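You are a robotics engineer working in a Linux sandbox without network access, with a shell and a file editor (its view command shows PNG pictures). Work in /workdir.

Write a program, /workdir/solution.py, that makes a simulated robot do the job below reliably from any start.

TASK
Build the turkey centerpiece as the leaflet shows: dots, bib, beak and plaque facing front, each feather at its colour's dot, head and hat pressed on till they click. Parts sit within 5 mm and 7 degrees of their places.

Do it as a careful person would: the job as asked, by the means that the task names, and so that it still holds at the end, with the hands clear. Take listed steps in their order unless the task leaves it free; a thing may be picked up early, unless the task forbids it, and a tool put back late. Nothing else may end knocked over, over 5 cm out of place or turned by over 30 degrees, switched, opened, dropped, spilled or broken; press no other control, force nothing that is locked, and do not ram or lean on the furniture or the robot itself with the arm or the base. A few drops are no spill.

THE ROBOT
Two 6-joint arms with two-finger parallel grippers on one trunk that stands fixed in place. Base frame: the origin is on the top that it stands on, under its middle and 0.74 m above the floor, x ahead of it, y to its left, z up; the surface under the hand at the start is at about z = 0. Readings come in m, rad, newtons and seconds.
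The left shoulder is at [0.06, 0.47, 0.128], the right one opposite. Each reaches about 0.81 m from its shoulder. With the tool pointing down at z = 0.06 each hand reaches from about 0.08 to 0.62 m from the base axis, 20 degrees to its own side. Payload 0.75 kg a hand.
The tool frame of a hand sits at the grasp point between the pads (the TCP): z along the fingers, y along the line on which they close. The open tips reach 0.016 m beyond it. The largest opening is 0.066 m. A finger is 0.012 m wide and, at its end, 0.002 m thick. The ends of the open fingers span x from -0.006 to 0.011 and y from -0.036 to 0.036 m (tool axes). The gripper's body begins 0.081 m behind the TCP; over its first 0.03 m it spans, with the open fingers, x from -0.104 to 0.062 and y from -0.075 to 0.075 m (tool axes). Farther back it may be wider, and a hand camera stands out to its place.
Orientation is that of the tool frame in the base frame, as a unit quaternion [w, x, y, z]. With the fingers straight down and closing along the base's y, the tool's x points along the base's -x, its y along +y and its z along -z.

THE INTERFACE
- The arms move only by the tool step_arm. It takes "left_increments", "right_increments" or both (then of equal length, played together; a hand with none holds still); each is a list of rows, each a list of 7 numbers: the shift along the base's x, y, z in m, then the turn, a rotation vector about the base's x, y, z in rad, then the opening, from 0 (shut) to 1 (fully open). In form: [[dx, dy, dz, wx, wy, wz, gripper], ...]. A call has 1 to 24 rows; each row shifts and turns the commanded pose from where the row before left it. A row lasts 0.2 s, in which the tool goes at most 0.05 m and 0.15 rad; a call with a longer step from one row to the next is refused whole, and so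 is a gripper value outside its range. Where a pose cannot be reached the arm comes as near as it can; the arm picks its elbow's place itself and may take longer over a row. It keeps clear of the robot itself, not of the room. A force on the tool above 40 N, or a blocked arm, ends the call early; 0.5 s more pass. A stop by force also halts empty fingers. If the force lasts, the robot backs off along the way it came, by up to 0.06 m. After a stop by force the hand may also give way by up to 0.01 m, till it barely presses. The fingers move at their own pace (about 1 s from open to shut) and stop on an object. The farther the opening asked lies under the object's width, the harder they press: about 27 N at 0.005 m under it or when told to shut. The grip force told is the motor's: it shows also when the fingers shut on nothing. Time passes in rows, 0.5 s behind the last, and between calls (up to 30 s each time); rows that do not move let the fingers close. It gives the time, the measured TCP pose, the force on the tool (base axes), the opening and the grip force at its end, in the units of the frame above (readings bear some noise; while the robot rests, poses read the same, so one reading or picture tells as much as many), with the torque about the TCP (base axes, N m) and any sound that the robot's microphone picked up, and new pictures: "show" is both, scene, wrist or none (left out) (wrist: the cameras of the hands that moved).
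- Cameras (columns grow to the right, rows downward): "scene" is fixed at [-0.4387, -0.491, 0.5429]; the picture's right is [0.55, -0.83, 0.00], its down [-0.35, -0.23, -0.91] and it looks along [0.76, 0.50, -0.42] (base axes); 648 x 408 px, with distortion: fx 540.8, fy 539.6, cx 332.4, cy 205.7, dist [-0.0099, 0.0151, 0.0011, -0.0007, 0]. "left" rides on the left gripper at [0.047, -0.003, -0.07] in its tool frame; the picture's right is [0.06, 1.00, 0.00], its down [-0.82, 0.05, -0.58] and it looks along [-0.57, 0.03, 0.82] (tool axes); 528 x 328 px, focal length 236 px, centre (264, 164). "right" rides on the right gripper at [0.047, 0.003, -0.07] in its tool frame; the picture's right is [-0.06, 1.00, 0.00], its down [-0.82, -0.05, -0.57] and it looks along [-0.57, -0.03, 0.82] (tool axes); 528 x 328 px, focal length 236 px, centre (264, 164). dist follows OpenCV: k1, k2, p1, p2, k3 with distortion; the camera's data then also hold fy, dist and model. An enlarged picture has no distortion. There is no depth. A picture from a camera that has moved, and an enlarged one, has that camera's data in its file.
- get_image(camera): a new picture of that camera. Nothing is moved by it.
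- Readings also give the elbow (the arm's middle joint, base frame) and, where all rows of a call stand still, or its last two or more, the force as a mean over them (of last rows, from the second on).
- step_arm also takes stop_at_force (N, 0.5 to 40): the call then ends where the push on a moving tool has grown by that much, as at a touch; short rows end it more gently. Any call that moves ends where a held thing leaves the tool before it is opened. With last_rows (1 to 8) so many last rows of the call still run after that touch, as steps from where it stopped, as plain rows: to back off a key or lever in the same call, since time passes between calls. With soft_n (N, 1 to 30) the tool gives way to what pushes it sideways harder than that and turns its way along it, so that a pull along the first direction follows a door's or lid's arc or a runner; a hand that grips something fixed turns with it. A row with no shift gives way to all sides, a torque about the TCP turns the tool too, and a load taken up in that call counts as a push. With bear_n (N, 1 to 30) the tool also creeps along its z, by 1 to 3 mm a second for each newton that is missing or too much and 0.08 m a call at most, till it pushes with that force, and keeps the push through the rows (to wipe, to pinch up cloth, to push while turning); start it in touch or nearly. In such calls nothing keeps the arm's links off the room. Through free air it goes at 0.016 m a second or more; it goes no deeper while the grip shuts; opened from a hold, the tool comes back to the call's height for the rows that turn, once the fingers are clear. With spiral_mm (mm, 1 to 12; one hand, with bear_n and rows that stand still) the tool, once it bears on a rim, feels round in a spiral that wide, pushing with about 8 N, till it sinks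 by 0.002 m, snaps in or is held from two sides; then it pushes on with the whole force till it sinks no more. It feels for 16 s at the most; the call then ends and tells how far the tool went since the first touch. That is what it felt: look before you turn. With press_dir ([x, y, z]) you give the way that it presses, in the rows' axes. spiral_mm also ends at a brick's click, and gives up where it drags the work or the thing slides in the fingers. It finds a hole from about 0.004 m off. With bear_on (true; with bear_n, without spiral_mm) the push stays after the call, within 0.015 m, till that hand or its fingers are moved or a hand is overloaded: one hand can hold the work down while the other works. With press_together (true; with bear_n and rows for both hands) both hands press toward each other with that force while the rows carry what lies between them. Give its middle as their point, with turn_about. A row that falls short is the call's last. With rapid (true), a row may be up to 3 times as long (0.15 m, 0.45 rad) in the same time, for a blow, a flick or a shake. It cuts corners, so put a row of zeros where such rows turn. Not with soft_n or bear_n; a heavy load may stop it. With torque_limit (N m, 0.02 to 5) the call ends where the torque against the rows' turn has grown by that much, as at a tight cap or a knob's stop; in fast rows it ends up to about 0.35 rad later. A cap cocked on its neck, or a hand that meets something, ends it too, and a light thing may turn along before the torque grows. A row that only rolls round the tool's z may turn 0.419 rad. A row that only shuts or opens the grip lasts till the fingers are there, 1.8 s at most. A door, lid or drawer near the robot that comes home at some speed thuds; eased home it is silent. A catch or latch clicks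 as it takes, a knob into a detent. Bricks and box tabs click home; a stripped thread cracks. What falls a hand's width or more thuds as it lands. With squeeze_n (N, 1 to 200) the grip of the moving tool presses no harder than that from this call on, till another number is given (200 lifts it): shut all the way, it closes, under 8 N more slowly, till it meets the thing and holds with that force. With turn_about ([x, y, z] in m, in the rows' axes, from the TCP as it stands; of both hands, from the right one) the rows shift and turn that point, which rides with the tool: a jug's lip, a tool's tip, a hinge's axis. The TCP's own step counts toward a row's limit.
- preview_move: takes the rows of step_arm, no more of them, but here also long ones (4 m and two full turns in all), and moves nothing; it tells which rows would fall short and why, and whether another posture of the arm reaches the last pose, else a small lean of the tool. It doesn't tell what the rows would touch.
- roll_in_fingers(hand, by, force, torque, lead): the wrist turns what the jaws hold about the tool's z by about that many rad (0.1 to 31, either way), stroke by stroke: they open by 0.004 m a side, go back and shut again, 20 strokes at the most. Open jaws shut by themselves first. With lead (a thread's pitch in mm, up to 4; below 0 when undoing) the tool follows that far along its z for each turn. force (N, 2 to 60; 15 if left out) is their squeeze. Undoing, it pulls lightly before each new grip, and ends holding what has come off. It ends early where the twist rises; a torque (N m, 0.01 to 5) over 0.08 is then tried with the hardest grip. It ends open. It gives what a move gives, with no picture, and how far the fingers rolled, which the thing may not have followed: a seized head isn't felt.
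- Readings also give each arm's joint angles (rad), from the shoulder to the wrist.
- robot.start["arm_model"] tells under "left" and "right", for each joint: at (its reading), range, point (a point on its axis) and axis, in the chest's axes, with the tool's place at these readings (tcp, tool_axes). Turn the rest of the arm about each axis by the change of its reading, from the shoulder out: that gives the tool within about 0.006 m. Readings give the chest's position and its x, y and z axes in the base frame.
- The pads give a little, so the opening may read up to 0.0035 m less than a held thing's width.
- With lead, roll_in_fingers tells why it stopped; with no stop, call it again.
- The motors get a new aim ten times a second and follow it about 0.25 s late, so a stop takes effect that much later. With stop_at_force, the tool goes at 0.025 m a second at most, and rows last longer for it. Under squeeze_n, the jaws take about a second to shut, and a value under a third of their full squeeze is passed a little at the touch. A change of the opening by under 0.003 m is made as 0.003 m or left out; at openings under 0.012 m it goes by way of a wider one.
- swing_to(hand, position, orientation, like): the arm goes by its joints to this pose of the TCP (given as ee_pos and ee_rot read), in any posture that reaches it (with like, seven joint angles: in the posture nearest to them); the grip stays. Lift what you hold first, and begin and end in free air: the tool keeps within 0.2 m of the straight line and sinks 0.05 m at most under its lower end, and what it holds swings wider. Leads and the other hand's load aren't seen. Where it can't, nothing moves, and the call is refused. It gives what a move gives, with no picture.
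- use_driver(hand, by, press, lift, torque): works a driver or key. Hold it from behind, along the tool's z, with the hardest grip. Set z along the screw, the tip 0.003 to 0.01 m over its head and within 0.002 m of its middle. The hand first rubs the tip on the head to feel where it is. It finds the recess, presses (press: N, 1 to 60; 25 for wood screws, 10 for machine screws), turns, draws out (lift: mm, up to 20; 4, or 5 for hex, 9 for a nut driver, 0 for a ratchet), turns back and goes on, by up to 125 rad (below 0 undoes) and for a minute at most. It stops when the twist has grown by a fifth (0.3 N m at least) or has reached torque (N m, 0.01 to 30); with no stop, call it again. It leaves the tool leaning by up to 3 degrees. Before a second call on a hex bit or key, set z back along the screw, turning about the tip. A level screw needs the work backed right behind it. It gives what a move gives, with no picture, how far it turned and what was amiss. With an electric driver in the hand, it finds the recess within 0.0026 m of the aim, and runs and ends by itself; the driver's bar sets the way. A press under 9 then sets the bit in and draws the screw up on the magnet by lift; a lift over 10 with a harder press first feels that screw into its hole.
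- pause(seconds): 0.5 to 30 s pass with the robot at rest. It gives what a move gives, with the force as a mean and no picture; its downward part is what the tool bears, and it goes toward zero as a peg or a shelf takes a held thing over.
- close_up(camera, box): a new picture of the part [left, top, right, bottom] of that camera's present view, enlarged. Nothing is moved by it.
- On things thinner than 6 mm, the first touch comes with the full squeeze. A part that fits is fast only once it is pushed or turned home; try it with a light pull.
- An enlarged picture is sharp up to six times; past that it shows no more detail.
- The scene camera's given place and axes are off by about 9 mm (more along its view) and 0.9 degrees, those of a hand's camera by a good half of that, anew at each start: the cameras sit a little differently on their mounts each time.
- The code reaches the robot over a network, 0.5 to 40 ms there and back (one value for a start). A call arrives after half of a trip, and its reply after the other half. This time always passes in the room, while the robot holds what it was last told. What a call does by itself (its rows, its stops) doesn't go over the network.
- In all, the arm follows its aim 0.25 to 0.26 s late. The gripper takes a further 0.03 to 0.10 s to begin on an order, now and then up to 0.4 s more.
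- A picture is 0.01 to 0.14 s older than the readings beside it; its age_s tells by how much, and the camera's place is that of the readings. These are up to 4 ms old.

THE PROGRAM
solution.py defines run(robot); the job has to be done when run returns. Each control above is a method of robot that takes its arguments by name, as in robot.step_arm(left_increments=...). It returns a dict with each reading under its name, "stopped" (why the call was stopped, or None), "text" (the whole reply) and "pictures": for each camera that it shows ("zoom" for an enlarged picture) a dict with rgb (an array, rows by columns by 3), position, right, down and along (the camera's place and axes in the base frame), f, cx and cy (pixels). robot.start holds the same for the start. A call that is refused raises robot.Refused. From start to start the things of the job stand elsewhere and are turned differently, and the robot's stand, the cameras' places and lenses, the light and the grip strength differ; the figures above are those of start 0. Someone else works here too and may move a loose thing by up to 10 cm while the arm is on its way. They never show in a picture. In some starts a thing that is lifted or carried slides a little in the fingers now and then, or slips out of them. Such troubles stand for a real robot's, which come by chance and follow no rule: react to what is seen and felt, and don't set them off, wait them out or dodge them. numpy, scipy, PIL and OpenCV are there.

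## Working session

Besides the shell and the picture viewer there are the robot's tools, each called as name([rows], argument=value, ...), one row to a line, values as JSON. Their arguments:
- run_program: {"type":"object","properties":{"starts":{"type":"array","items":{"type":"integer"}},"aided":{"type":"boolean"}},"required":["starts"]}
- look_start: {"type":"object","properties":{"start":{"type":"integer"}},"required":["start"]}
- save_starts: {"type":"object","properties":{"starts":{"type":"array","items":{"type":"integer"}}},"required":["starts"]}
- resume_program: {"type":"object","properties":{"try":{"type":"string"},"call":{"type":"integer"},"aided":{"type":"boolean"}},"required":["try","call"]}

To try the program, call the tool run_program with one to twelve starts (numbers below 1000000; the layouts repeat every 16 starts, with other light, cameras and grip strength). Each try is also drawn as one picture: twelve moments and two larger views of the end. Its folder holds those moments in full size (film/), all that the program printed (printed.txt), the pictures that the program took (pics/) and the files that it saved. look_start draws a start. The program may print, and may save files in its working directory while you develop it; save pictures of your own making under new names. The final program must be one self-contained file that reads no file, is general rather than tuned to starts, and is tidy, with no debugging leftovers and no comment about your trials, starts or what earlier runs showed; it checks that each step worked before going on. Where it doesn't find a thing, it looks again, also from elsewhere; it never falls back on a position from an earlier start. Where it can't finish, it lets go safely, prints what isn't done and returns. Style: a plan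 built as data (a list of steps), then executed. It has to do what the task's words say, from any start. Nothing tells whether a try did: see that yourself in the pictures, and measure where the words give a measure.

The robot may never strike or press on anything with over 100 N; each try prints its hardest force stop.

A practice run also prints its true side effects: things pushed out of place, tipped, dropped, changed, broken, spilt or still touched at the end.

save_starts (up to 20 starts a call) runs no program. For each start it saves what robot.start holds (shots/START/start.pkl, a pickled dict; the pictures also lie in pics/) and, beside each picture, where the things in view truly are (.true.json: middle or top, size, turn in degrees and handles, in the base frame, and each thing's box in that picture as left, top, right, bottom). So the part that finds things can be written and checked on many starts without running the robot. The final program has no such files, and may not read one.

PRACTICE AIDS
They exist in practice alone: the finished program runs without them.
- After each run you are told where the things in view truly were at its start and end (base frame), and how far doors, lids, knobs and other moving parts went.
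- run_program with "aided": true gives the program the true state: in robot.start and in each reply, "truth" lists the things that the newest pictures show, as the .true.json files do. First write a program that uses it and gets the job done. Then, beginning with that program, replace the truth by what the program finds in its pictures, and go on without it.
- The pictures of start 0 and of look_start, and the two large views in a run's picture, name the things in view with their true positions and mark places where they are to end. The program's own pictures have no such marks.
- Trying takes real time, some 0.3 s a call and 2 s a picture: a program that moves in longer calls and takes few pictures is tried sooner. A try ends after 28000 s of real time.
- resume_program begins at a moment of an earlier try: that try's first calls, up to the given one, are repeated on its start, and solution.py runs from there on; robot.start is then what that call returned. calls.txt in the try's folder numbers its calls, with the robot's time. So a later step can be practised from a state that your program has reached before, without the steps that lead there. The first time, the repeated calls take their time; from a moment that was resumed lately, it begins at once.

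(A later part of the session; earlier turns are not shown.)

run_program(starts=[1000,1001,1002,1003,1004,1005,1006,1007,1008,1009])

```text
start 1000: the program ran to its end; ended at 1345 s after 610 calls; force stops 0; side effects: none; picture: runs/036_start1000/film.png
truly, at the start (base frame, m): turkey plinth middle [0.262, 0.149, 0.016], turned 2.0 degrees; tail fan middle [0.365, -0.26, 0.041], turned -80.0 degrees; purple feather middle [0.396, 0.469, 0.066], turned -61.0 degrees; red feather middle [0.332, 0.398, 0.066], turned -61.0 degrees; orange feather middle [0.272, 0.507, 0.066], turned -61.0 degrees; yellow feather middle [0.425, 0.414, 0.066], turned -61.0 degrees; green feather middle [0.362, 0.344, 0.066], turned -61.0 degrees; teal feather middle [0.366, 0.523, 0.066], turned -61.0 degrees; pink feather middle [0.302, 0.452, 0.066], turned -61.0 degrees; turkey body middle [0.49, -0.011, 0.045], turned -4.0 degrees; thanks plaque middle [0.178, -0.153, 0.018], turned -54.0 degrees; turkey head middle [0.267, -0.194, 0.021], turned -114.0 degrees; pilgrim hat middle [0.165, -0.368, 0.014], turned -115.0 degrees; feather holder middle [0.356, 0.447, 0.013], turned -61.0 degrees; turkey leaflet middle [0.626, 0.44, 0.133], turned -78.0 degrees; red tempera bottle middle [0.705, -0.26, 0.071], turned 0.0 degrees
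truly, at the end (base frame, m): turkey plinth middle [0.312, 0.046, 0.016], turned 30.0 degrees; tail fan middle [0.283, 0.095, 0.062], turned 30.0 degrees; purple feather middle [0.205, 0.049, 0.087], turned -150.0 degrees; red feather middle [0.224, 0.06, 0.115], turned -150.0 degrees; orange feather middle [0.251, 0.076, 0.133], turned 30.0 degrees; yellow feather middle [0.285, 0.096, 0.14], turned 30.0 degrees; green feather middle [0.315, 0.114, 0.133], turned 30.0 degrees; teal feather middle [0.342, 0.129, 0.115], turned 30.0 degrees; pink feather middle [0.361, 0.141, 0.087], turned 30.0 degrees; turkey body middle [0.312, 0.045, 0.066], turned 30.0 degrees; thanks plaque middle [0.342, -0.005, 0.039], turned 30.0 degrees; turkey head middle [0.315, 0.04, 0.126], turned 30.0 degrees; pilgrim hat middle [0.312, 0.045, 0.154], turned 86.0 degrees; feather holder middle [0.355, 0.447, 0.013], turned -61.0 degrees; turkey leaflet middle [0.626, 0.44, 0.133], turned -78.0 degrees
The turkey is built.

start 1001: the program ran to its end; ended at 1376 s after 617 calls; force stops 0; side effects: none; picture: runs/036_start1001/film.png
truly, at the start (base frame, m): turkey plinth middle [0.196, -0.021, 0.016], turned 152.0 degrees; tail fan middle [0.46, -0.201, 0.041], turned -126.0 degrees; purple feather middle [0.446, 0.264, 0.066], turned -87.0 degrees; red feather middle [0.358, 0.229, 0.066], turned -87.0 degrees; orange feather middle [0.352, 0.353, 0.066], turned -87.0 degrees; yellow feather middle [0.45, 0.202, 0.066], turned -87.0 degrees; green feather middle [0.361, 0.167, 0.066], turned -87.0 degrees; teal feather middle [0.443, 0.326, 0.066], turned -87.0 degrees; pink feather middle [0.355, 0.291, 0.066], turned -87.0 degrees; turkey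 body middle [0.192, -0.19, 0.045], turned -78.0 degrees; thanks plaque middle [0.084, -0.301, 0.018], turned -56.0 degrees; turkey head middle [0.207, -0.266, 0.021], turned -69.0 degrees; pilgrim hat middle [0.298, -0.354, 0.014], turned 129.0 degrees; feather holder middle [0.402, 0.262, 0.013], turned -87.0 degrees; turkey leaflet middle [0.618, 0.199, 0.133], turned -87.0 degrees; red tempera bottle middle [0.705, -0.36, 0.071], turned 0.0 degrees
truly, at the end (base frame, m): turkey plinth middle [0.252, 0.016, 0.016], turned 24.0 degrees; tail fan middle [0.229, 0.067, 0.062], turned 24.0 degrees; purple feather middle [0.146, 0.031, 0.087], turned -156.0 degrees; red feather middle [0.167, 0.04, 0.115], turned 24.0 degrees; orange feather middle [0.195, 0.052, 0.133], turned 24.0 degrees; yellow feather middle [0.232, 0.068, 0.14], turned 24.0 degrees; green feather middle [0.264, 0.082, 0.133], turned 24.0 degrees; teal feather middle [0.292, 0.094, 0.115], turned 24.0 degrees; pink feather middle [0.312, 0.104, 0.087], turned 24.0 degrees; turkey body middle [0.253, 0.014, 0.066], turned 24.0 degrees; thanks plaque middle [0.277, -0.039, 0.039], turned 24.0 degrees; feather holder middle [0.401, 0.262, 0.013], turned -87.0 degrees; yellow tempera bottle middle [0.685, -0.45, 0.071], turned 0.0 degrees
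The turkey is built.

start 1002: the program ran to its end; ended at 1192 s after 551 calls; force stops 9, the hardest at 47 N; side effects: none; picture: runs/036_start1002/film.png
truly, at the start (base frame, m): turkey plinth middle [0.299, -0.017, 0.016], turned 54.0 degrees; tail fan middle [0.505, -0.274, 0.041], turned -109.0 degrees; purple feather middle [0.271, 0.317, 0.066], turned -64.0 degrees; red feather middle [0.203, 0.25, 0.066], turned -64.0 degrees; orange feather middle [0.149, 0.361, 0.066], turned -64.0 degrees; yellow feather middle [0.298, 0.261, 0.066], turned -64.0 degrees; green feather middle [0.231, 0.194, 0.066], turned -64.0 degrees; teal feather middle [0.243, 0.373, 0.066], turned -64.0 degrees; pink feather middle [0.176, 0.305, 0.066], turned -64.0 degrees; turkey body middle [0.078, -0.308, 0.045], turned 72.0 degrees; thanks plaque middle [0.298, -0.366, 0.018], turned -82.0 degrees; turkey head middle [0.372, -0.34, 0.021], turned -174.0 degrees; pilgrim hat middle [0.346, -0.526, 0.014], turned -58.0 degrees; feather holder middle [0.23, 0.297, 0.013], turned -64.0 degrees; turkey leaflet middle [0.567, 0.354, 0.133], turned -87.0 degrees
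truly, at the end (base frame, m): turkey plinth middle [0.345, 0.123, 0.016], turned 39.0 degrees; tail fan middle [0.31, 0.167, 0.062], turned 39.0 degrees; purple feather middle [0.239, 0.11, 0.087], turned -141.0 degrees; red feather middle [0.256, 0.124, 0.115], turned -141.0 degrees; orange feather middle [0.28, 0.143, 0.133], turned 39.0 degrees; yellow feather middle [0.312, 0.168, 0.14], turned 39.0 degrees; green feather middle [0.339, 0.19, 0.133], turned 39.0 degrees; teal feather middle [0.362, 0.21, 0.115], turned 39.0 degrees; pink feather middle [0.38, 0.224, 0.087], turned -141.0 degrees; turkey body middle [0.14, -0.283, 0.023], turned 77.0 degrees; thanks plaque middle [0.298, -0.366, 0.018], turned -82.0 degrees; turkey head middle [0.372, -0.34, 0.021], turned -174.0 degrees; pilgrim hat middle [0.346, -0.526, 0.014], turned -58.0 degrees; turkey leaflet middle [0.567, 0.354, 0.133], turned -87.0 degrees; feather holder middle [0.229, 0.301, 0.013], turned -63.0 degrees
Setback at 'stand the body in the plinth': the plinth is not where it was.
Setback at 'stand the body in the plinth': the right arm was stopped: stopped in row 4 (right hand): the force on the tool passed its limit at 40 N (the readings are from after the stop); the commanded pose is now the measured one.
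Setback at 'stand the body in the plinth': the right arm was stopped: stopped in row 4 (right hand): the force on the tool passed its limit at 42 N (the readings are from after the stop); the commanded pose is now the measured one.
Setback at 'stand the body in the plinth': the right arm was stopped: stopped in row 4 (right hand): the force on the tool passed its limit at 47 N (the readings are from after the stop); the commanded pose is now the measured one.
Setback at 'stand the body in the plinth': the right arm was stopped: stopped in row 4 (right hand): the force on the tool passed its limit at 43 N (the readings are from after the stop); the commanded pose is now the measured one.
Setback at 'stand the body in the plinth': the right arm was stopped: stopped in row 4 (right hand): the force on the tool passed its limit at 43 N (the readings are from after the stop); the commanded pose is now the measured one.
Setback at 'take the hands away': the right arm was stopped: stopped in row 3 (right hand): the force on the tool passed its limit at 45 N (the readings are from after the stop); the commanded pose is now the measured one.
Setback at 'take the hands away': the right arm was stopped: stopped in row 4 (right hand): the force on the tool passed its limit at 41 N (the readings are from after the stop); the commanded pose is now the measured one.
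Setback at 'take the hands away': the right arm was stopped: stopped in row 4 (right hand): the force on the tool passed its limit at 42 N (the readings are from after the stop); the commanded pose is now the measured one.
Setback at 'take the hands away': the right arm was stopped: stopped in row 4 (right hand): the force on the tool passed its limit at 43 N (the readings are from after the stop); the commanded pose is now the measured one.
Not done: stand the body in the plinth; set the head on; press the head home; set the hat on; press the hat home; stand the plaque in the plinth; look the turkey over

start 1003: the program ran to its end; ended at 1429 s after 647 calls; force stops 0; side effects: none; picture: runs/036_start1003/film.png
truly, at the start (base frame, m): turkey plinth middle [0.385, 0.011, 0.016], turned -77.0 degrees; tail fan middle [0.503, -0.245, 0.041], turned -59.0 degrees; purple feather middle [0.344, 0.302, 0.066], turned -72.0 degrees; red feather middle [0.269, 0.244, 0.066], turned -72.0 degrees; orange feather middle [0.23, 0.362, 0.066], turned -72.0 degrees; yellow feather middle [0.364, 0.243, 0.066], turned -72.0 degrees; green feather middle [0.288, 0.185, 0.066], turned -72.0 degrees; teal feather middle [0.325, 0.361, 0.066], turned -72.0 degrees; pink feather middle [0.249, 0.303, 0.066], turned -72.0 degrees; turkey body middle [0.302, -0.232, 0.045], turned 175.0 degrees; thanks plaque middle [0.175, -0.262, 0.018], turned -77.0 degrees; turkey head middle [0.262, -0.351, 0.021], turned -50.0 degrees; pilgrim hat middle [0.399, -0.365, 0.014], turned 63.0 degrees; feather holder middle [0.302, 0.288, 0.013], turned -72.0 degrees; turkey leaflet middle [0.659, 0.281, 0.133], turned -88.0 degrees
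truly, at the end (base frame, m): turkey plinth middle [0.278, 0.038, 0.016], turned 26.0 degrees; tail fan middle [0.254, 0.088, 0.062], turned 26.0 degrees; purple feather middle [0.172, 0.049, 0.087], turned -154.0 degrees; red feather middle [0.192, 0.059, 0.115], turned -154.0 degrees; orange feather middle [0.22, 0.072, 0.133], turned -154.0 degrees; yellow feather middle [0.252, 0.087, 0.14], turned 26.0 degrees; green feather middle [0.287, 0.105, 0.133], turned 26.0 degrees; teal feather middle [0.315, 0.118, 0.115], turned 26.0 degrees; pink feather middle [0.336, 0.127, 0.087], turned 26.0 degrees; turkey body middle [0.279, 0.036, 0.066], turned 26.0 degrees; thanks plaque middle [0.304, -0.016, 0.039], turned 26.0 degrees; turkey head middle [0.281, 0.032, 0.127], turned 26.0 degrees; pilgrim hat middle [0.279, 0.036, 0.155], turned 30.0 degrees; feather holder middle [0.301, 0.288, 0.013], turned -72.0 degrees
Setback at 'turn the plinth to where both hands reach it': the plinth is not where it was.
The turkey is built.

start 1004: the program ran to its end; ended at 1442 s after 652 calls; force stops 0; side effects: none; picture: runs/036_start1004/film.png
truly, at the start (base frame, m): turkey plinth middle [0.387, -0.028, 0.016], turned -103.0 degrees; tail fan middle [0.559, -0.243, 0.041], turned -93.0 degrees; purple feather middle [0.479, 0.301, 0.066], turned -83.0 degrees; red feather middle [0.393, 0.26, 0.066], turned -83.0 degrees; orange feather middle [0.379, 0.383, 0.066], turned -83.0 degrees; yellow feather middle [0.486, 0.239, 0.066], turned -83.0 degrees; green feather middle [0.4, 0.198, 0.066], turned -83.0 degrees; teal feather middle [0.472, 0.362, 0.066], turned -83.0 degrees; pink feather middle [0.386, 0.321, 0.066], turned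 -83.0 degrees; turkey body middle [0.246, -0.222, 0.045], turned -93.0 degrees; thanks plaque middle [0.147, -0.259, 0.018], turned -88.0 degrees; turkey head middle [0.389, -0.277, 0.021], turned -108.0 degrees; pilgrim hat middle [0.335, -0.494, 0.014], turned 51.0 degrees; feather holder middle [0.434, 0.296, 0.013], turned -83.0 degrees; turkey leaflet middle [0.668, 0.263, 0.133], turned -90.0 degrees
truly, at the end (base frame, m): turkey plinth middle [0.311, 0.051, 0.016], turned 31.0 degrees; tail fan middle [0.282, 0.1, 0.062], turned 31.0 degrees; purple feather middle [0.204, 0.054, 0.087], turned -149.0 degrees; red feather middle [0.224, 0.065, 0.115], turned -149.0 degrees; orange feather middle [0.25, 0.08, 0.133], turned 31.0 degrees; yellow feather middle [0.284, 0.101, 0.14], turned 31.0 degrees; green feather middle [0.315, 0.119, 0.133], turned 31.0 degrees; teal feather middle [0.341, 0.135, 0.115], turned 31.0 degrees; pink feather middle [0.36, 0.146, 0.087], turned 31.0 degrees; turkey body middle [0.312, 0.049, 0.066], turned 30.0 degrees; thanks plaque middle [0.342, 0.0, 0.039], turned 31.0 degrees; turkey head middle [0.315, 0.045, 0.126], turned 30.0 degrees; pilgrim hat middle [0.312, 0.049, 0.154], turned -22.0 degrees; feather holder middle [0.434, 0.296, 0.013], turned -83.0 degrees
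The turkey is built.

start 1005: the program ran to its end; ended at 1405 s after 636 calls; force stops 0; side effects: none; picture: runs/036_start1005/film.png
truly, at the start (base frame, m): turkey plinth middle [0.362, -0.168, 0.016], turned -7.0 degrees; tail fan middle [0.382, -0.379, 0.041], turned -93.0 degrees; purple feather middle [0.405, 0.208, 0.066], turned -93.0 degrees; red feather middle [0.313, 0.181, 0.066], turned -93.0 degrees; orange feather middle [0.319, 0.305, 0.066], turned -93.0 degrees; yellow feather middle [0.402, 0.146, 0.066], turned -93.0 degrees; green feather middle [0.31, 0.119, 0.066], turned -93.0 degrees; teal feather middle [0.408, 0.27, 0.066], turned -93.0 degrees; pink feather middle [0.316, 0.243, 0.066], turned -93.0 degrees; turkey body middle [0.231, -0.478, 0.045], turned -168.0 degrees; thanks plaque middle [0.187, -0.289, 0.018], turned -125.0 degrees; turkey head middle [0.249, -0.399, 0.021], turned -93.0 degrees; pilgrim hat middle [0.317, -0.503, 0.014], turned 31.0 degrees; turkey leaflet middle [0.59, 0.329, 0.133], turned -81.0 degrees; feather holder middle [0.36, 0.21, 0.013], turned -93.0 degrees; yellow tempera bottle middle [0.685, -0.5, 0.071], turned 0.0 degrees
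truly, at the end (base frame, m): turkey plinth middle [0.235, -0.029, 0.016], turned 19.0 degrees; tail fan middle [0.216, 0.024, 0.062], turned 19.0 degrees; purple feather middle [0.131, -0.006, 0.087], turned -161.0 degrees; red feather middle [0.152, 0.002, 0.115], turned -161.0 degrees; orange feather middle [0.181, 0.011, 0.133], turned -161.0 degrees; yellow feather middle [0.214, 0.023, 0.14], turned 19.0 degrees; green feather middle [0.252, 0.036, 0.133], turned 19.0 degrees; teal feather middle [0.281, 0.046, 0.115], turned 19.0 degrees; pink feather middle [0.302, 0.053, 0.087], turned 19.0 degrees; turkey body middle [0.235, -0.031, 0.066], turned 19.0 degrees; thanks plaque middle [0.255, -0.085, 0.039], turned 19.0 degrees; turkey head middle [0.237, -0.035, 0.126], turned 19.0 degrees; pilgrim hat middle [0.236, -0.031, 0.154], turned -117.0 degrees; turkey leaflet middle [0.59, 0.329, 0.133], turned -81.0 degrees; yellow tempera bottle middle [0.685, -0.5, 0.071], turned 0.0 degrees
The turkey is built.

start 1006: the program ran to its end; ended at 1438 s after 654 calls; force stops 0; side effects: none; picture: runs/036_start1006/film.png
truly, at the start (base frame, m): turkey plinth middle [0.242, 0.034, 0.016], turned 35.0 degrees; tail fan middle [0.469, -0.286, 0.041], turned -80.0 degrees; purple feather middle [0.423, 0.352, 0.066], turned -82.0 degrees; red feather middle [0.338, 0.309, 0.066], turned -82.0 degrees; orange feather middle [0.321, 0.432, 0.066], turned -82.0 degrees; yellow feather middle [0.432, 0.291, 0.066], turned -82.0 degrees; green feather middle [0.347, 0.248, 0.066], turned -82.0 degrees; teal feather middle [0.414, 0.414, 0.066], turned -82.0 degrees; pink feather middle [0.33, 0.37, 0.066], turned -82.0 degrees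; turkey body middle [0.465, 0.097, 0.045], turned 55.0 degrees; thanks plaque middle [0.253, -0.287, 0.018], turned -117.0 degrees; turkey head middle [0.347, -0.186, 0.021], turned -80.0 degrees; pilgrim hat middle [0.407, -0.357, 0.014], turned -84.0 degrees; feather holder middle [0.379, 0.346, 0.013], turned -82.0 degrees; turkey leaflet middle [0.682, 0.333, 0.133], turned -84.0 degrees
truly, at the end (base frame, m): turkey plinth middle [0.312, 0.049, 0.016], turned 30.0 degrees; tail fan middle [0.284, 0.097, 0.062], turned 30.0 degrees; purple feather middle [0.205, 0.052, 0.087], turned -150.0 degrees; red feather middle [0.225, 0.063, 0.115], turned -150.0 degrees; orange feather middle [0.251, 0.079, 0.133], turned -150.0 degrees; yellow feather middle [0.285, 0.098, 0.14], turned 31.0 degrees; green feather middle [0.315, 0.118, 0.134], turned 30.0 degrees; teal feather middle [0.343, 0.132, 0.115], turned 30.0 degrees; pink feather middle [0.362, 0.144, 0.087], turned 30.0 degrees; turkey body middle [0.313, 0.047, 0.066], turned 30.0 degrees; thanks plaque middle [0.343, -0.003, 0.039], turned 31.0 degrees; turkey head middle [0.315, 0.043, 0.126], turned 30.0 degrees; pilgrim hat middle [0.313, 0.047, 0.154], turned 176.0 degrees; feather holder middle [0.379, 0.346, 0.013], turned -82.0 degrees
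The turkey is built.

start 1007: the program ran to its end; ended at 1471 s after 666 calls; force stops 0; side effects: none; picture: runs/036_start1007/film.png
truly, at the start (base frame, m): turkey plinth middle [0.323, -0.11, 0.016], turned 49.0 degrees; tail fan middle [0.359, -0.391, 0.041], turned -96.0 degrees; purple feather middle [0.373, 0.255, 0.066], turned -55.0 degrees; red feather middle [0.317, 0.178, 0.066], turned -55.0 degrees; orange feather middle [0.246, 0.279, 0.066], turned -55.0 degrees; yellow feather middle [0.409, 0.204, 0.066], turned -55.0 degrees; green feather middle [0.353, 0.127, 0.066], turned -55.0 degrees; teal feather middle [0.338, 0.306, 0.066], turned -55.0 degrees; pink feather middle [0.282, 0.229, 0.066], turned -55.0 degrees; turkey body middle [0.493, -0.372, 0.045], turned 27.0 degrees; thanks plaque middle [0.185, -0.322, 0.018], turned -105.0 degrees; turkey head middle [0.262, -0.4, 0.021], turned -70.0 degrees; pilgrim hat middle [0.302, -0.512, 0.014], turned 167.0 degrees; feather holder middle [0.337, 0.229, 0.013], turned -55.0 degrees; red tempera bottle middle [0.705, -0.41, 0.071], turned 0.0 degrees; yellow tempera bottle middle [0.685, -0.5, 0.071], turned 0.0 degrees
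truly, at the end (base frame, m): turkey plinth middle [0.234, 0.014, 0.016], turned 22.0 degrees; tail fan middle [0.213, 0.066, 0.062], turned 22.0 degrees; purple feather middle [0.129, 0.033, 0.087], turned -158.0 degrees; red feather middle [0.15, 0.041, 0.115], turned 22.0 degrees; orange feather middle [0.178, 0.052, 0.133], turned -158.0 degrees; yellow feather middle [0.211, 0.065, 0.14], turned 22.0 degrees; green feather middle [0.248, 0.08, 0.133], turned 22.0 degrees; teal feather middle [0.277, 0.091, 0.115], turned 22.0 degrees; pink feather middle [0.298, 0.1, 0.087], turned 22.0 degrees; turkey body middle [0.235, 0.012, 0.066], turned 21.0 degrees; thanks plaque middle [0.256, -0.041, 0.039], turned 22.0 degrees; turkey head middle [0.237, 0.008, 0.126], turned 21.0 degrees; pilgrim hat middle [0.235, 0.012, 0.154], turned 3.0 degrees; yellow tempera bottle middle [0.685, -0.5, 0.071], turned 0.0 degrees
The turkey is built.

start 1008: the program ran to its end; ended at 1358 s after 615 calls; force stops 0; side effects: none; picture: runs/036_start1008/film.png
truly, at the start (base frame, m): turkey plinth middle [0.206, 0.073, 0.016], turned 35.0 degrees; tail fan middle [0.428, -0.274, 0.041], turned -85.0 degrees; purple feather middle [0.451, 0.388, 0.066], turned -106.0 degrees; red feather middle [0.356, 0.384, 0.066], turned -106.0 degrees; orange feather middle [0.391, 0.503, 0.066], turned -106.0 degrees; yellow feather middle [0.434, 0.329, 0.066], turned -106.0 degrees; green feather middle [0.339, 0.324, 0.066], turned -106.0 degrees; teal feather middle [0.469, 0.448, 0.066], turned -106.0 degrees; pink feather middle [0.373, 0.443, 0.066], turned -106.0 degrees; turkey body middle [0.488, -0.025, 0.045], turned -89.0 degrees;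 thanks plaque middle [0.203, -0.305, 0.018], turned 108.0 degrees; turkey head middle [0.321, -0.241, 0.021], turned -143.0 degrees; pilgrim hat middle [0.455, -0.403, 0.014], turned 169.0 degrees; feather holder middle [0.408, 0.401, 0.013], turned -106.0 degrees; turkey leaflet middle [0.682, 0.276, 0.133], turned -99.0 degrees
truly, at the end (base frame, m): turkey plinth middle [0.305, 0.051, 0.016], turned 31.0 degrees; tail fan middle [0.276, 0.099, 0.062], turned 31.0 degrees; purple feather middle [0.198, 0.052, 0.087], turned 31.0 degrees; red feather middle [0.217, 0.063, 0.115], turned -149.0 degrees; orange feather middle [0.244, 0.079, 0.133], turned -149.0 degrees; yellow feather middle [0.278, 0.1, 0.14], turned 31.0 degrees; green feather middle [0.308, 0.118, 0.133], turned 31.0 degrees; teal feather middle [0.334, 0.134, 0.115], turned 31.0 degrees; pink feather middle [0.354, 0.145, 0.087], turned 31.0 degrees; turkey body middle [0.306, 0.049, 0.066], turned 31.0 degrees; thanks plaque middle [0.336, -0.001, 0.039], turned 31.0 degrees; turkey head middle [0.308, 0.045, 0.126], turned 30.0 degrees; pilgrim hat middle [0.306, 0.049, 0.154], turned -25.0 degrees; feather holder middle [0.408, 0.401, 0.013], turned -106.0 degrees
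The turkey is built.

start 1009: the program ran to its end; ended at 1365 s after 625 calls; force stops 0; side effects: none; picture: runs/036_start1009/film.png
truly, at the start (base frame, m): turkey plinth middle [0.353, 0.12, 0.016], turned -122.0 degrees; tail fan middle [0.411, -0.227, 0.041], turned -81.0 degrees; purple feather middle [0.322, 0.404, 0.066], turned -83.0 degrees; red feather middle [0.236, 0.362, 0.066], turned -83.0 degrees; orange feather middle [0.217, 0.479, 0.065], turned -83.0 degrees; yellow feather middle [0.329, 0.342, 0.066], turned -83.0 degrees; green feather middle [0.243, 0.301, 0.066], turned -83.0 degrees; teal feather middle [0.315, 0.465, 0.066], turned -83.0 degrees; pink feather middle [0.23, 0.418, 0.066], turned -83.0 degrees; turkey body middle [0.468, -0.095, 0.045], turned -152.0 degrees; thanks plaque middle [0.234, -0.115, 0.018], turned -124.0 degrees; turkey head middle [0.325, -0.114, 0.021], turned -76.0 degrees; pilgrim hat middle [0.308, -0.264, 0.014], turned -33.0 degrees; feather holder middle [0.277, 0.398, 0.013], turned -83.0 degrees; yellow tempera bottle middle [0.735, -0.35, 0.071], turned 0.0 degrees; brown tempera bottle middle [0.755, -0.44, 0.071], turned 0.0 degrees
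truly, at the end (base frame, m): turkey plinth middle [0.335, 0.071, 0.016], turned 32.0 degrees; tail fan middle [0.305, 0.119, 0.062], turned 32.0 degrees; purple feather middle [0.228, 0.072, 0.087], turned -148.0 degrees; red feather middle [0.248, 0.083, 0.115], turned -148.0 degrees; orange feather middle [0.274, 0.099, 0.133], turned 32.0 degrees; yellow feather middle [0.307, 0.12, 0.14], turned 32.0 degrees; green feather middle [0.337, 0.139, 0.133], turned 32.0 degrees; teal feather middle [0.363, 0.155, 0.115], turned 32.0 degrees; pink feather middle [0.382, 0.167, 0.087], turned 32.0 degrees; turkey body middle [0.336, 0.069, 0.066], turned 31.0 degrees; thanks plaque middle [0.367, 0.021, 0.039], turned 31.0 degrees; turkey head middle [0.338, 0.065, 0.126], turned 31.0 degrees; pilgrim hat middle [0.336, 0.069, 0.154], turned 57.0 degrees; feather holder middle [0.277, 0.398, 0.013], turned -83.0 degrees; turkey leaflet middle [0.636, 0.509, 0.133], turned -81.0 degrees
The turkey is built.
```

```bash
cd /workdir && ls runs | tail -12 && cat runs/036_start1002/printed.txt && wc -l runs/036_start1002/calls.txt && wc -l src/*.py
```

```text
035_start114
035_start119
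036_start1000
036_start1001
036_start1002
036_start1003
036_start1004
036_start1005
036_start1006
036_start1007
036_start1008
036_start1009
Setback at 'stand the body in the plinth': the plinth is not where it was.
Setback at 'stand the body in the plinth': the right arm was stopped: stopped in row 4 (right hand): the force on the tool passed its limit at 40 N (the readings are from after the stop); the commanded pose is now the measured one.
Setback at 'stand the body in the plinth': the right arm was stopped: stopped in row 4 (right hand): the force on the tool passed its limit at 42 N (the readings are from after the stop); the commanded pose is now the measured one.
Setback at 'stand the body in the plinth': the right arm was stopped: stopped in row 4 (right hand): the force on the tool passed its limit at 47 N (the readings are from after the stop); the commanded pose is now the measured one.
Setback at 'stand the body in the plinth': the right arm was stopped: stopped in row 4 (right hand): the force on the tool passed its limit at 43 N (the readings are from after the stop); the commanded pose is now the measured one.
Setback at 'stand the body in the plinth': the right arm was stopped: stopped in row 4 (right hand): the force on the tool passed its limit at 43 N (the readings are from after the stop); the commanded pose is now the measured one.
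Setback at 'take the hands away': the right arm was stopped: stopped in row 3 (right hand): the force on the tool passed its limit at 45 N (the readings are from after the stop); the commanded pose is now the measured one.
Setback at 'take the hands away': the right arm was stopped: stopped in row 4 (right hand): the force on the tool passed its limit at 41 N (the readings are from after the stop); the commanded pose is now the measured one.
Setback at 'take the hands away': the right arm was stopped: stopped in row 4 (right hand): the force on the tool passed its limit at 42 N (the readings are from after the stop); the commanded pose is now the measured one.
Setback at 'take the hands away': the right arm was stopped: stopped in row 4 (right hand): the force on the tool passed its limit at 43 N (the readings are from after the stop); the commanded pose is now the measured one.
Not done: stand the body in the plinth; set the head on; press the head home; set the hat on; press the hat home; stand the plaque in the plinth; look the turkey over
551 runs/036_start1002/calls.txt
   111 src/10_geometry.py
   142 src/20_solids.py
   132 src/30_shapes.py
   266 src/40_vision.py
    19 src/42_paints.py
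   212 src/50_arm.py
   226 src/60_room.py
    82 src/62_calibration.py
   241 src/64_search.py
    96 src/70_grips.py
   190 src/72_handling.py
    70 src/74_aligning.py
   276 src/76_seating.py
    55 src/77_pressing.py
   117 src/78_plinth.py
   102 src/80_plan.py
  2337 total
```

View /workdir/runs/036_start1002/film.png

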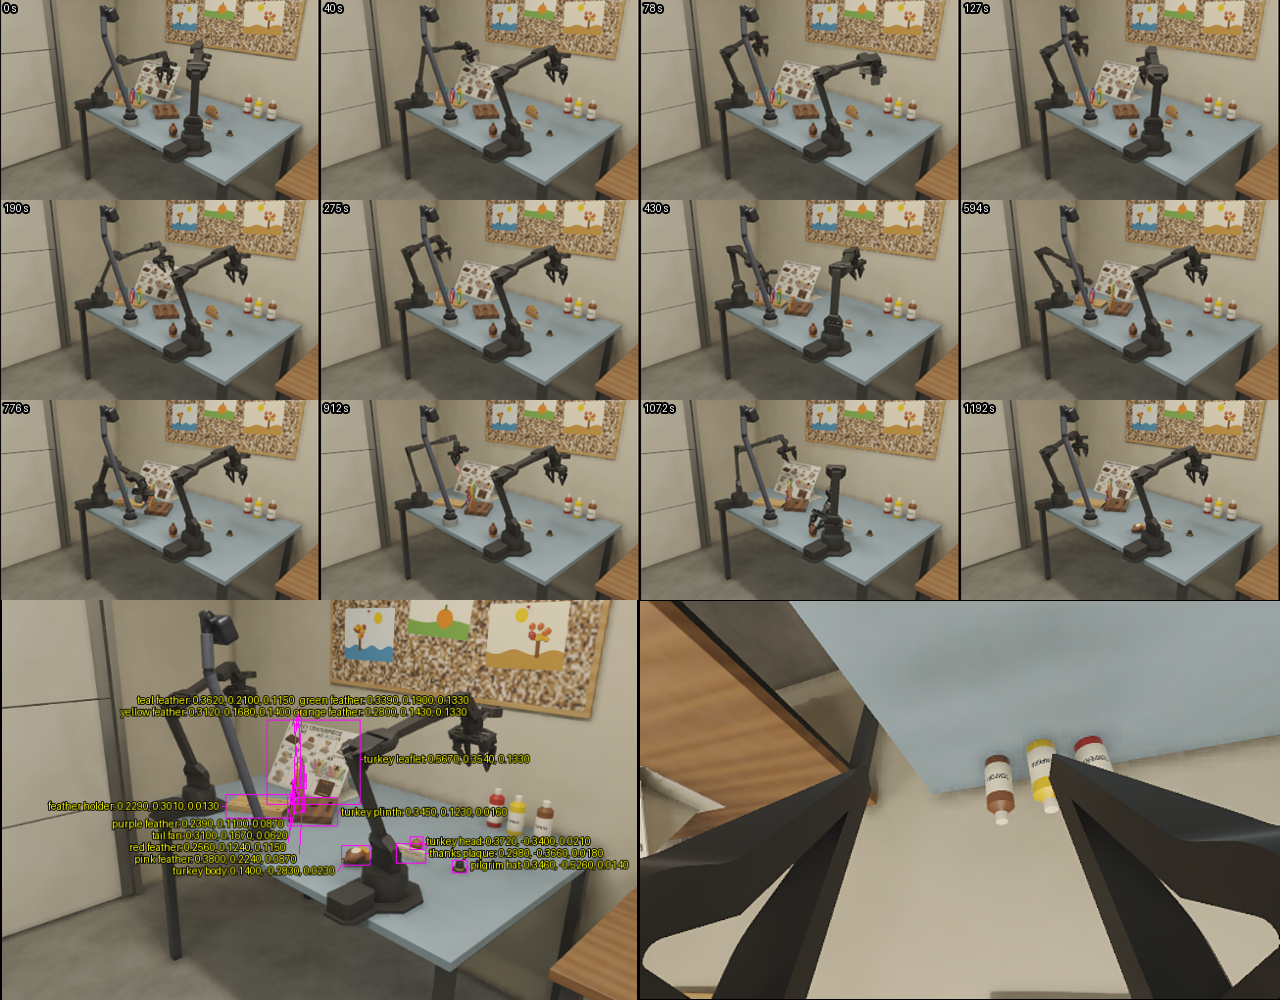

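```bash
cd /workdir && sed -n 470,551p runs/036_start1002/calls.txt | cut -c1-260; ls runs/036_start1002; ls runs/036_start1002/pics | tail -30
```

```text
470 1045.5 s get_image
471 1045.9 s close_up
472 1051.2 s step_arm
473 1051.2 s get_image
474 1051.6 s close_up
475 1057.1 s step_arm
476 1062.4 s step_arm
477 1066.8 s step_arm
478 1068.7 s step_arm
479 1070.0 s step_arm
480 1071.4 s step_arm
481 1072.1 s swing_to
482 1077.5 s step_arm
483 1081.5 s step_arm
484 1082.2 s swing_to
485 1084.8 s step_arm
486 1086.7 s step_arm
487 1088.1 s step_arm
488 1089.3 s step_arm
489 1090.1 s swing_to
490 1090.8 s swing_to
491 1093.4 s step_arm
492 1095.3 s step_arm
493 1096.7 s step_arm
494 1098.0 s step_arm
495 1098.7 s swing_to
496 1099.4 s swing_to
497 1103.8 s step_arm
498 1105.7 s step_arm
499 1107.1 s step_arm
500 1108.4 s step_arm
501 1109.6 s step_arm
502 1110.4 s swing_to
503 1111.1 s swing_to
504 1114.0 s step_arm
505 1116.2 s step_arm
506 1117.5 s step_arm
507 1118.9 s step_arm
508 1120.1 s step_arm
509 1120.8 s swing_to
510 1121.6 s swing_to
511 1126.4 s step_arm
512 1128.3 s step_arm
513 1129.7 s step_arm
514 1131.0 s step_arm
515 1132.1 s step_arm
516 1132.9 s swing_to
517 1133.6 s swing_to
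518 1136.5 s step_arm
519 1138.4 s step_arm
520 1139.8 s step_arm
521 1141.1 s step_arm
522 1142.3 s step_arm
523 1143.1 s swing_to
524 1143.8 s swing_to
525 1146.6 s step_arm
526 1148.5 s step_arm
527 1149.9 s step_arm
528 1151.2 s step_arm
529 1152.4 s step_arm
530 1153.2 s swing_to
531 1153.9 s swing_to
532 1156.7 s step_arm
533 1158.7 s step_arm
534 1160.0 s step_arm
535 1161.3 s step_arm
536 1162.7 s step_arm
537 1164.0 s step_arm
538 1165.3 s step_arm
539 1166.0 s swing_to
540 1166.8 s swing_to
541 1171.5 s step_arm
542 1173.4 s step_arm
543 1174.8 s step_arm
544 1176.1 s step_arm
545 1177.5 s step_arm
546 1178.8 s step_arm
547 1181.0 s step_arm
548 1182.3 s step_arm
549 1184.1 s step_arm
550 1186.4 s step_arm
551 1191.8 s step_arm
calls.txt
film
film.png
pics
printed.txt
solution.py
477_zoom.json
477_zoom.png
485_zoom.json
485_zoom.png
486_zoom.json
486_zoom.png
493_zoom.json
493_zoom.png
495_zoom.json
495_zoom.png
506_zoom.json
506_zoom.png
509_zoom.json
509_zoom.png
510_zoom.json
510_zoom.png
511_zoom.json
511_zoom.png
521_left.json
521_left.png
522_zoom.json
522_zoom.png
524_left.json
524_left.png
525_zoom.json
525_zoom.png
527_left.json
527_left.png
528_zoom.json
528_zoom.png
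```

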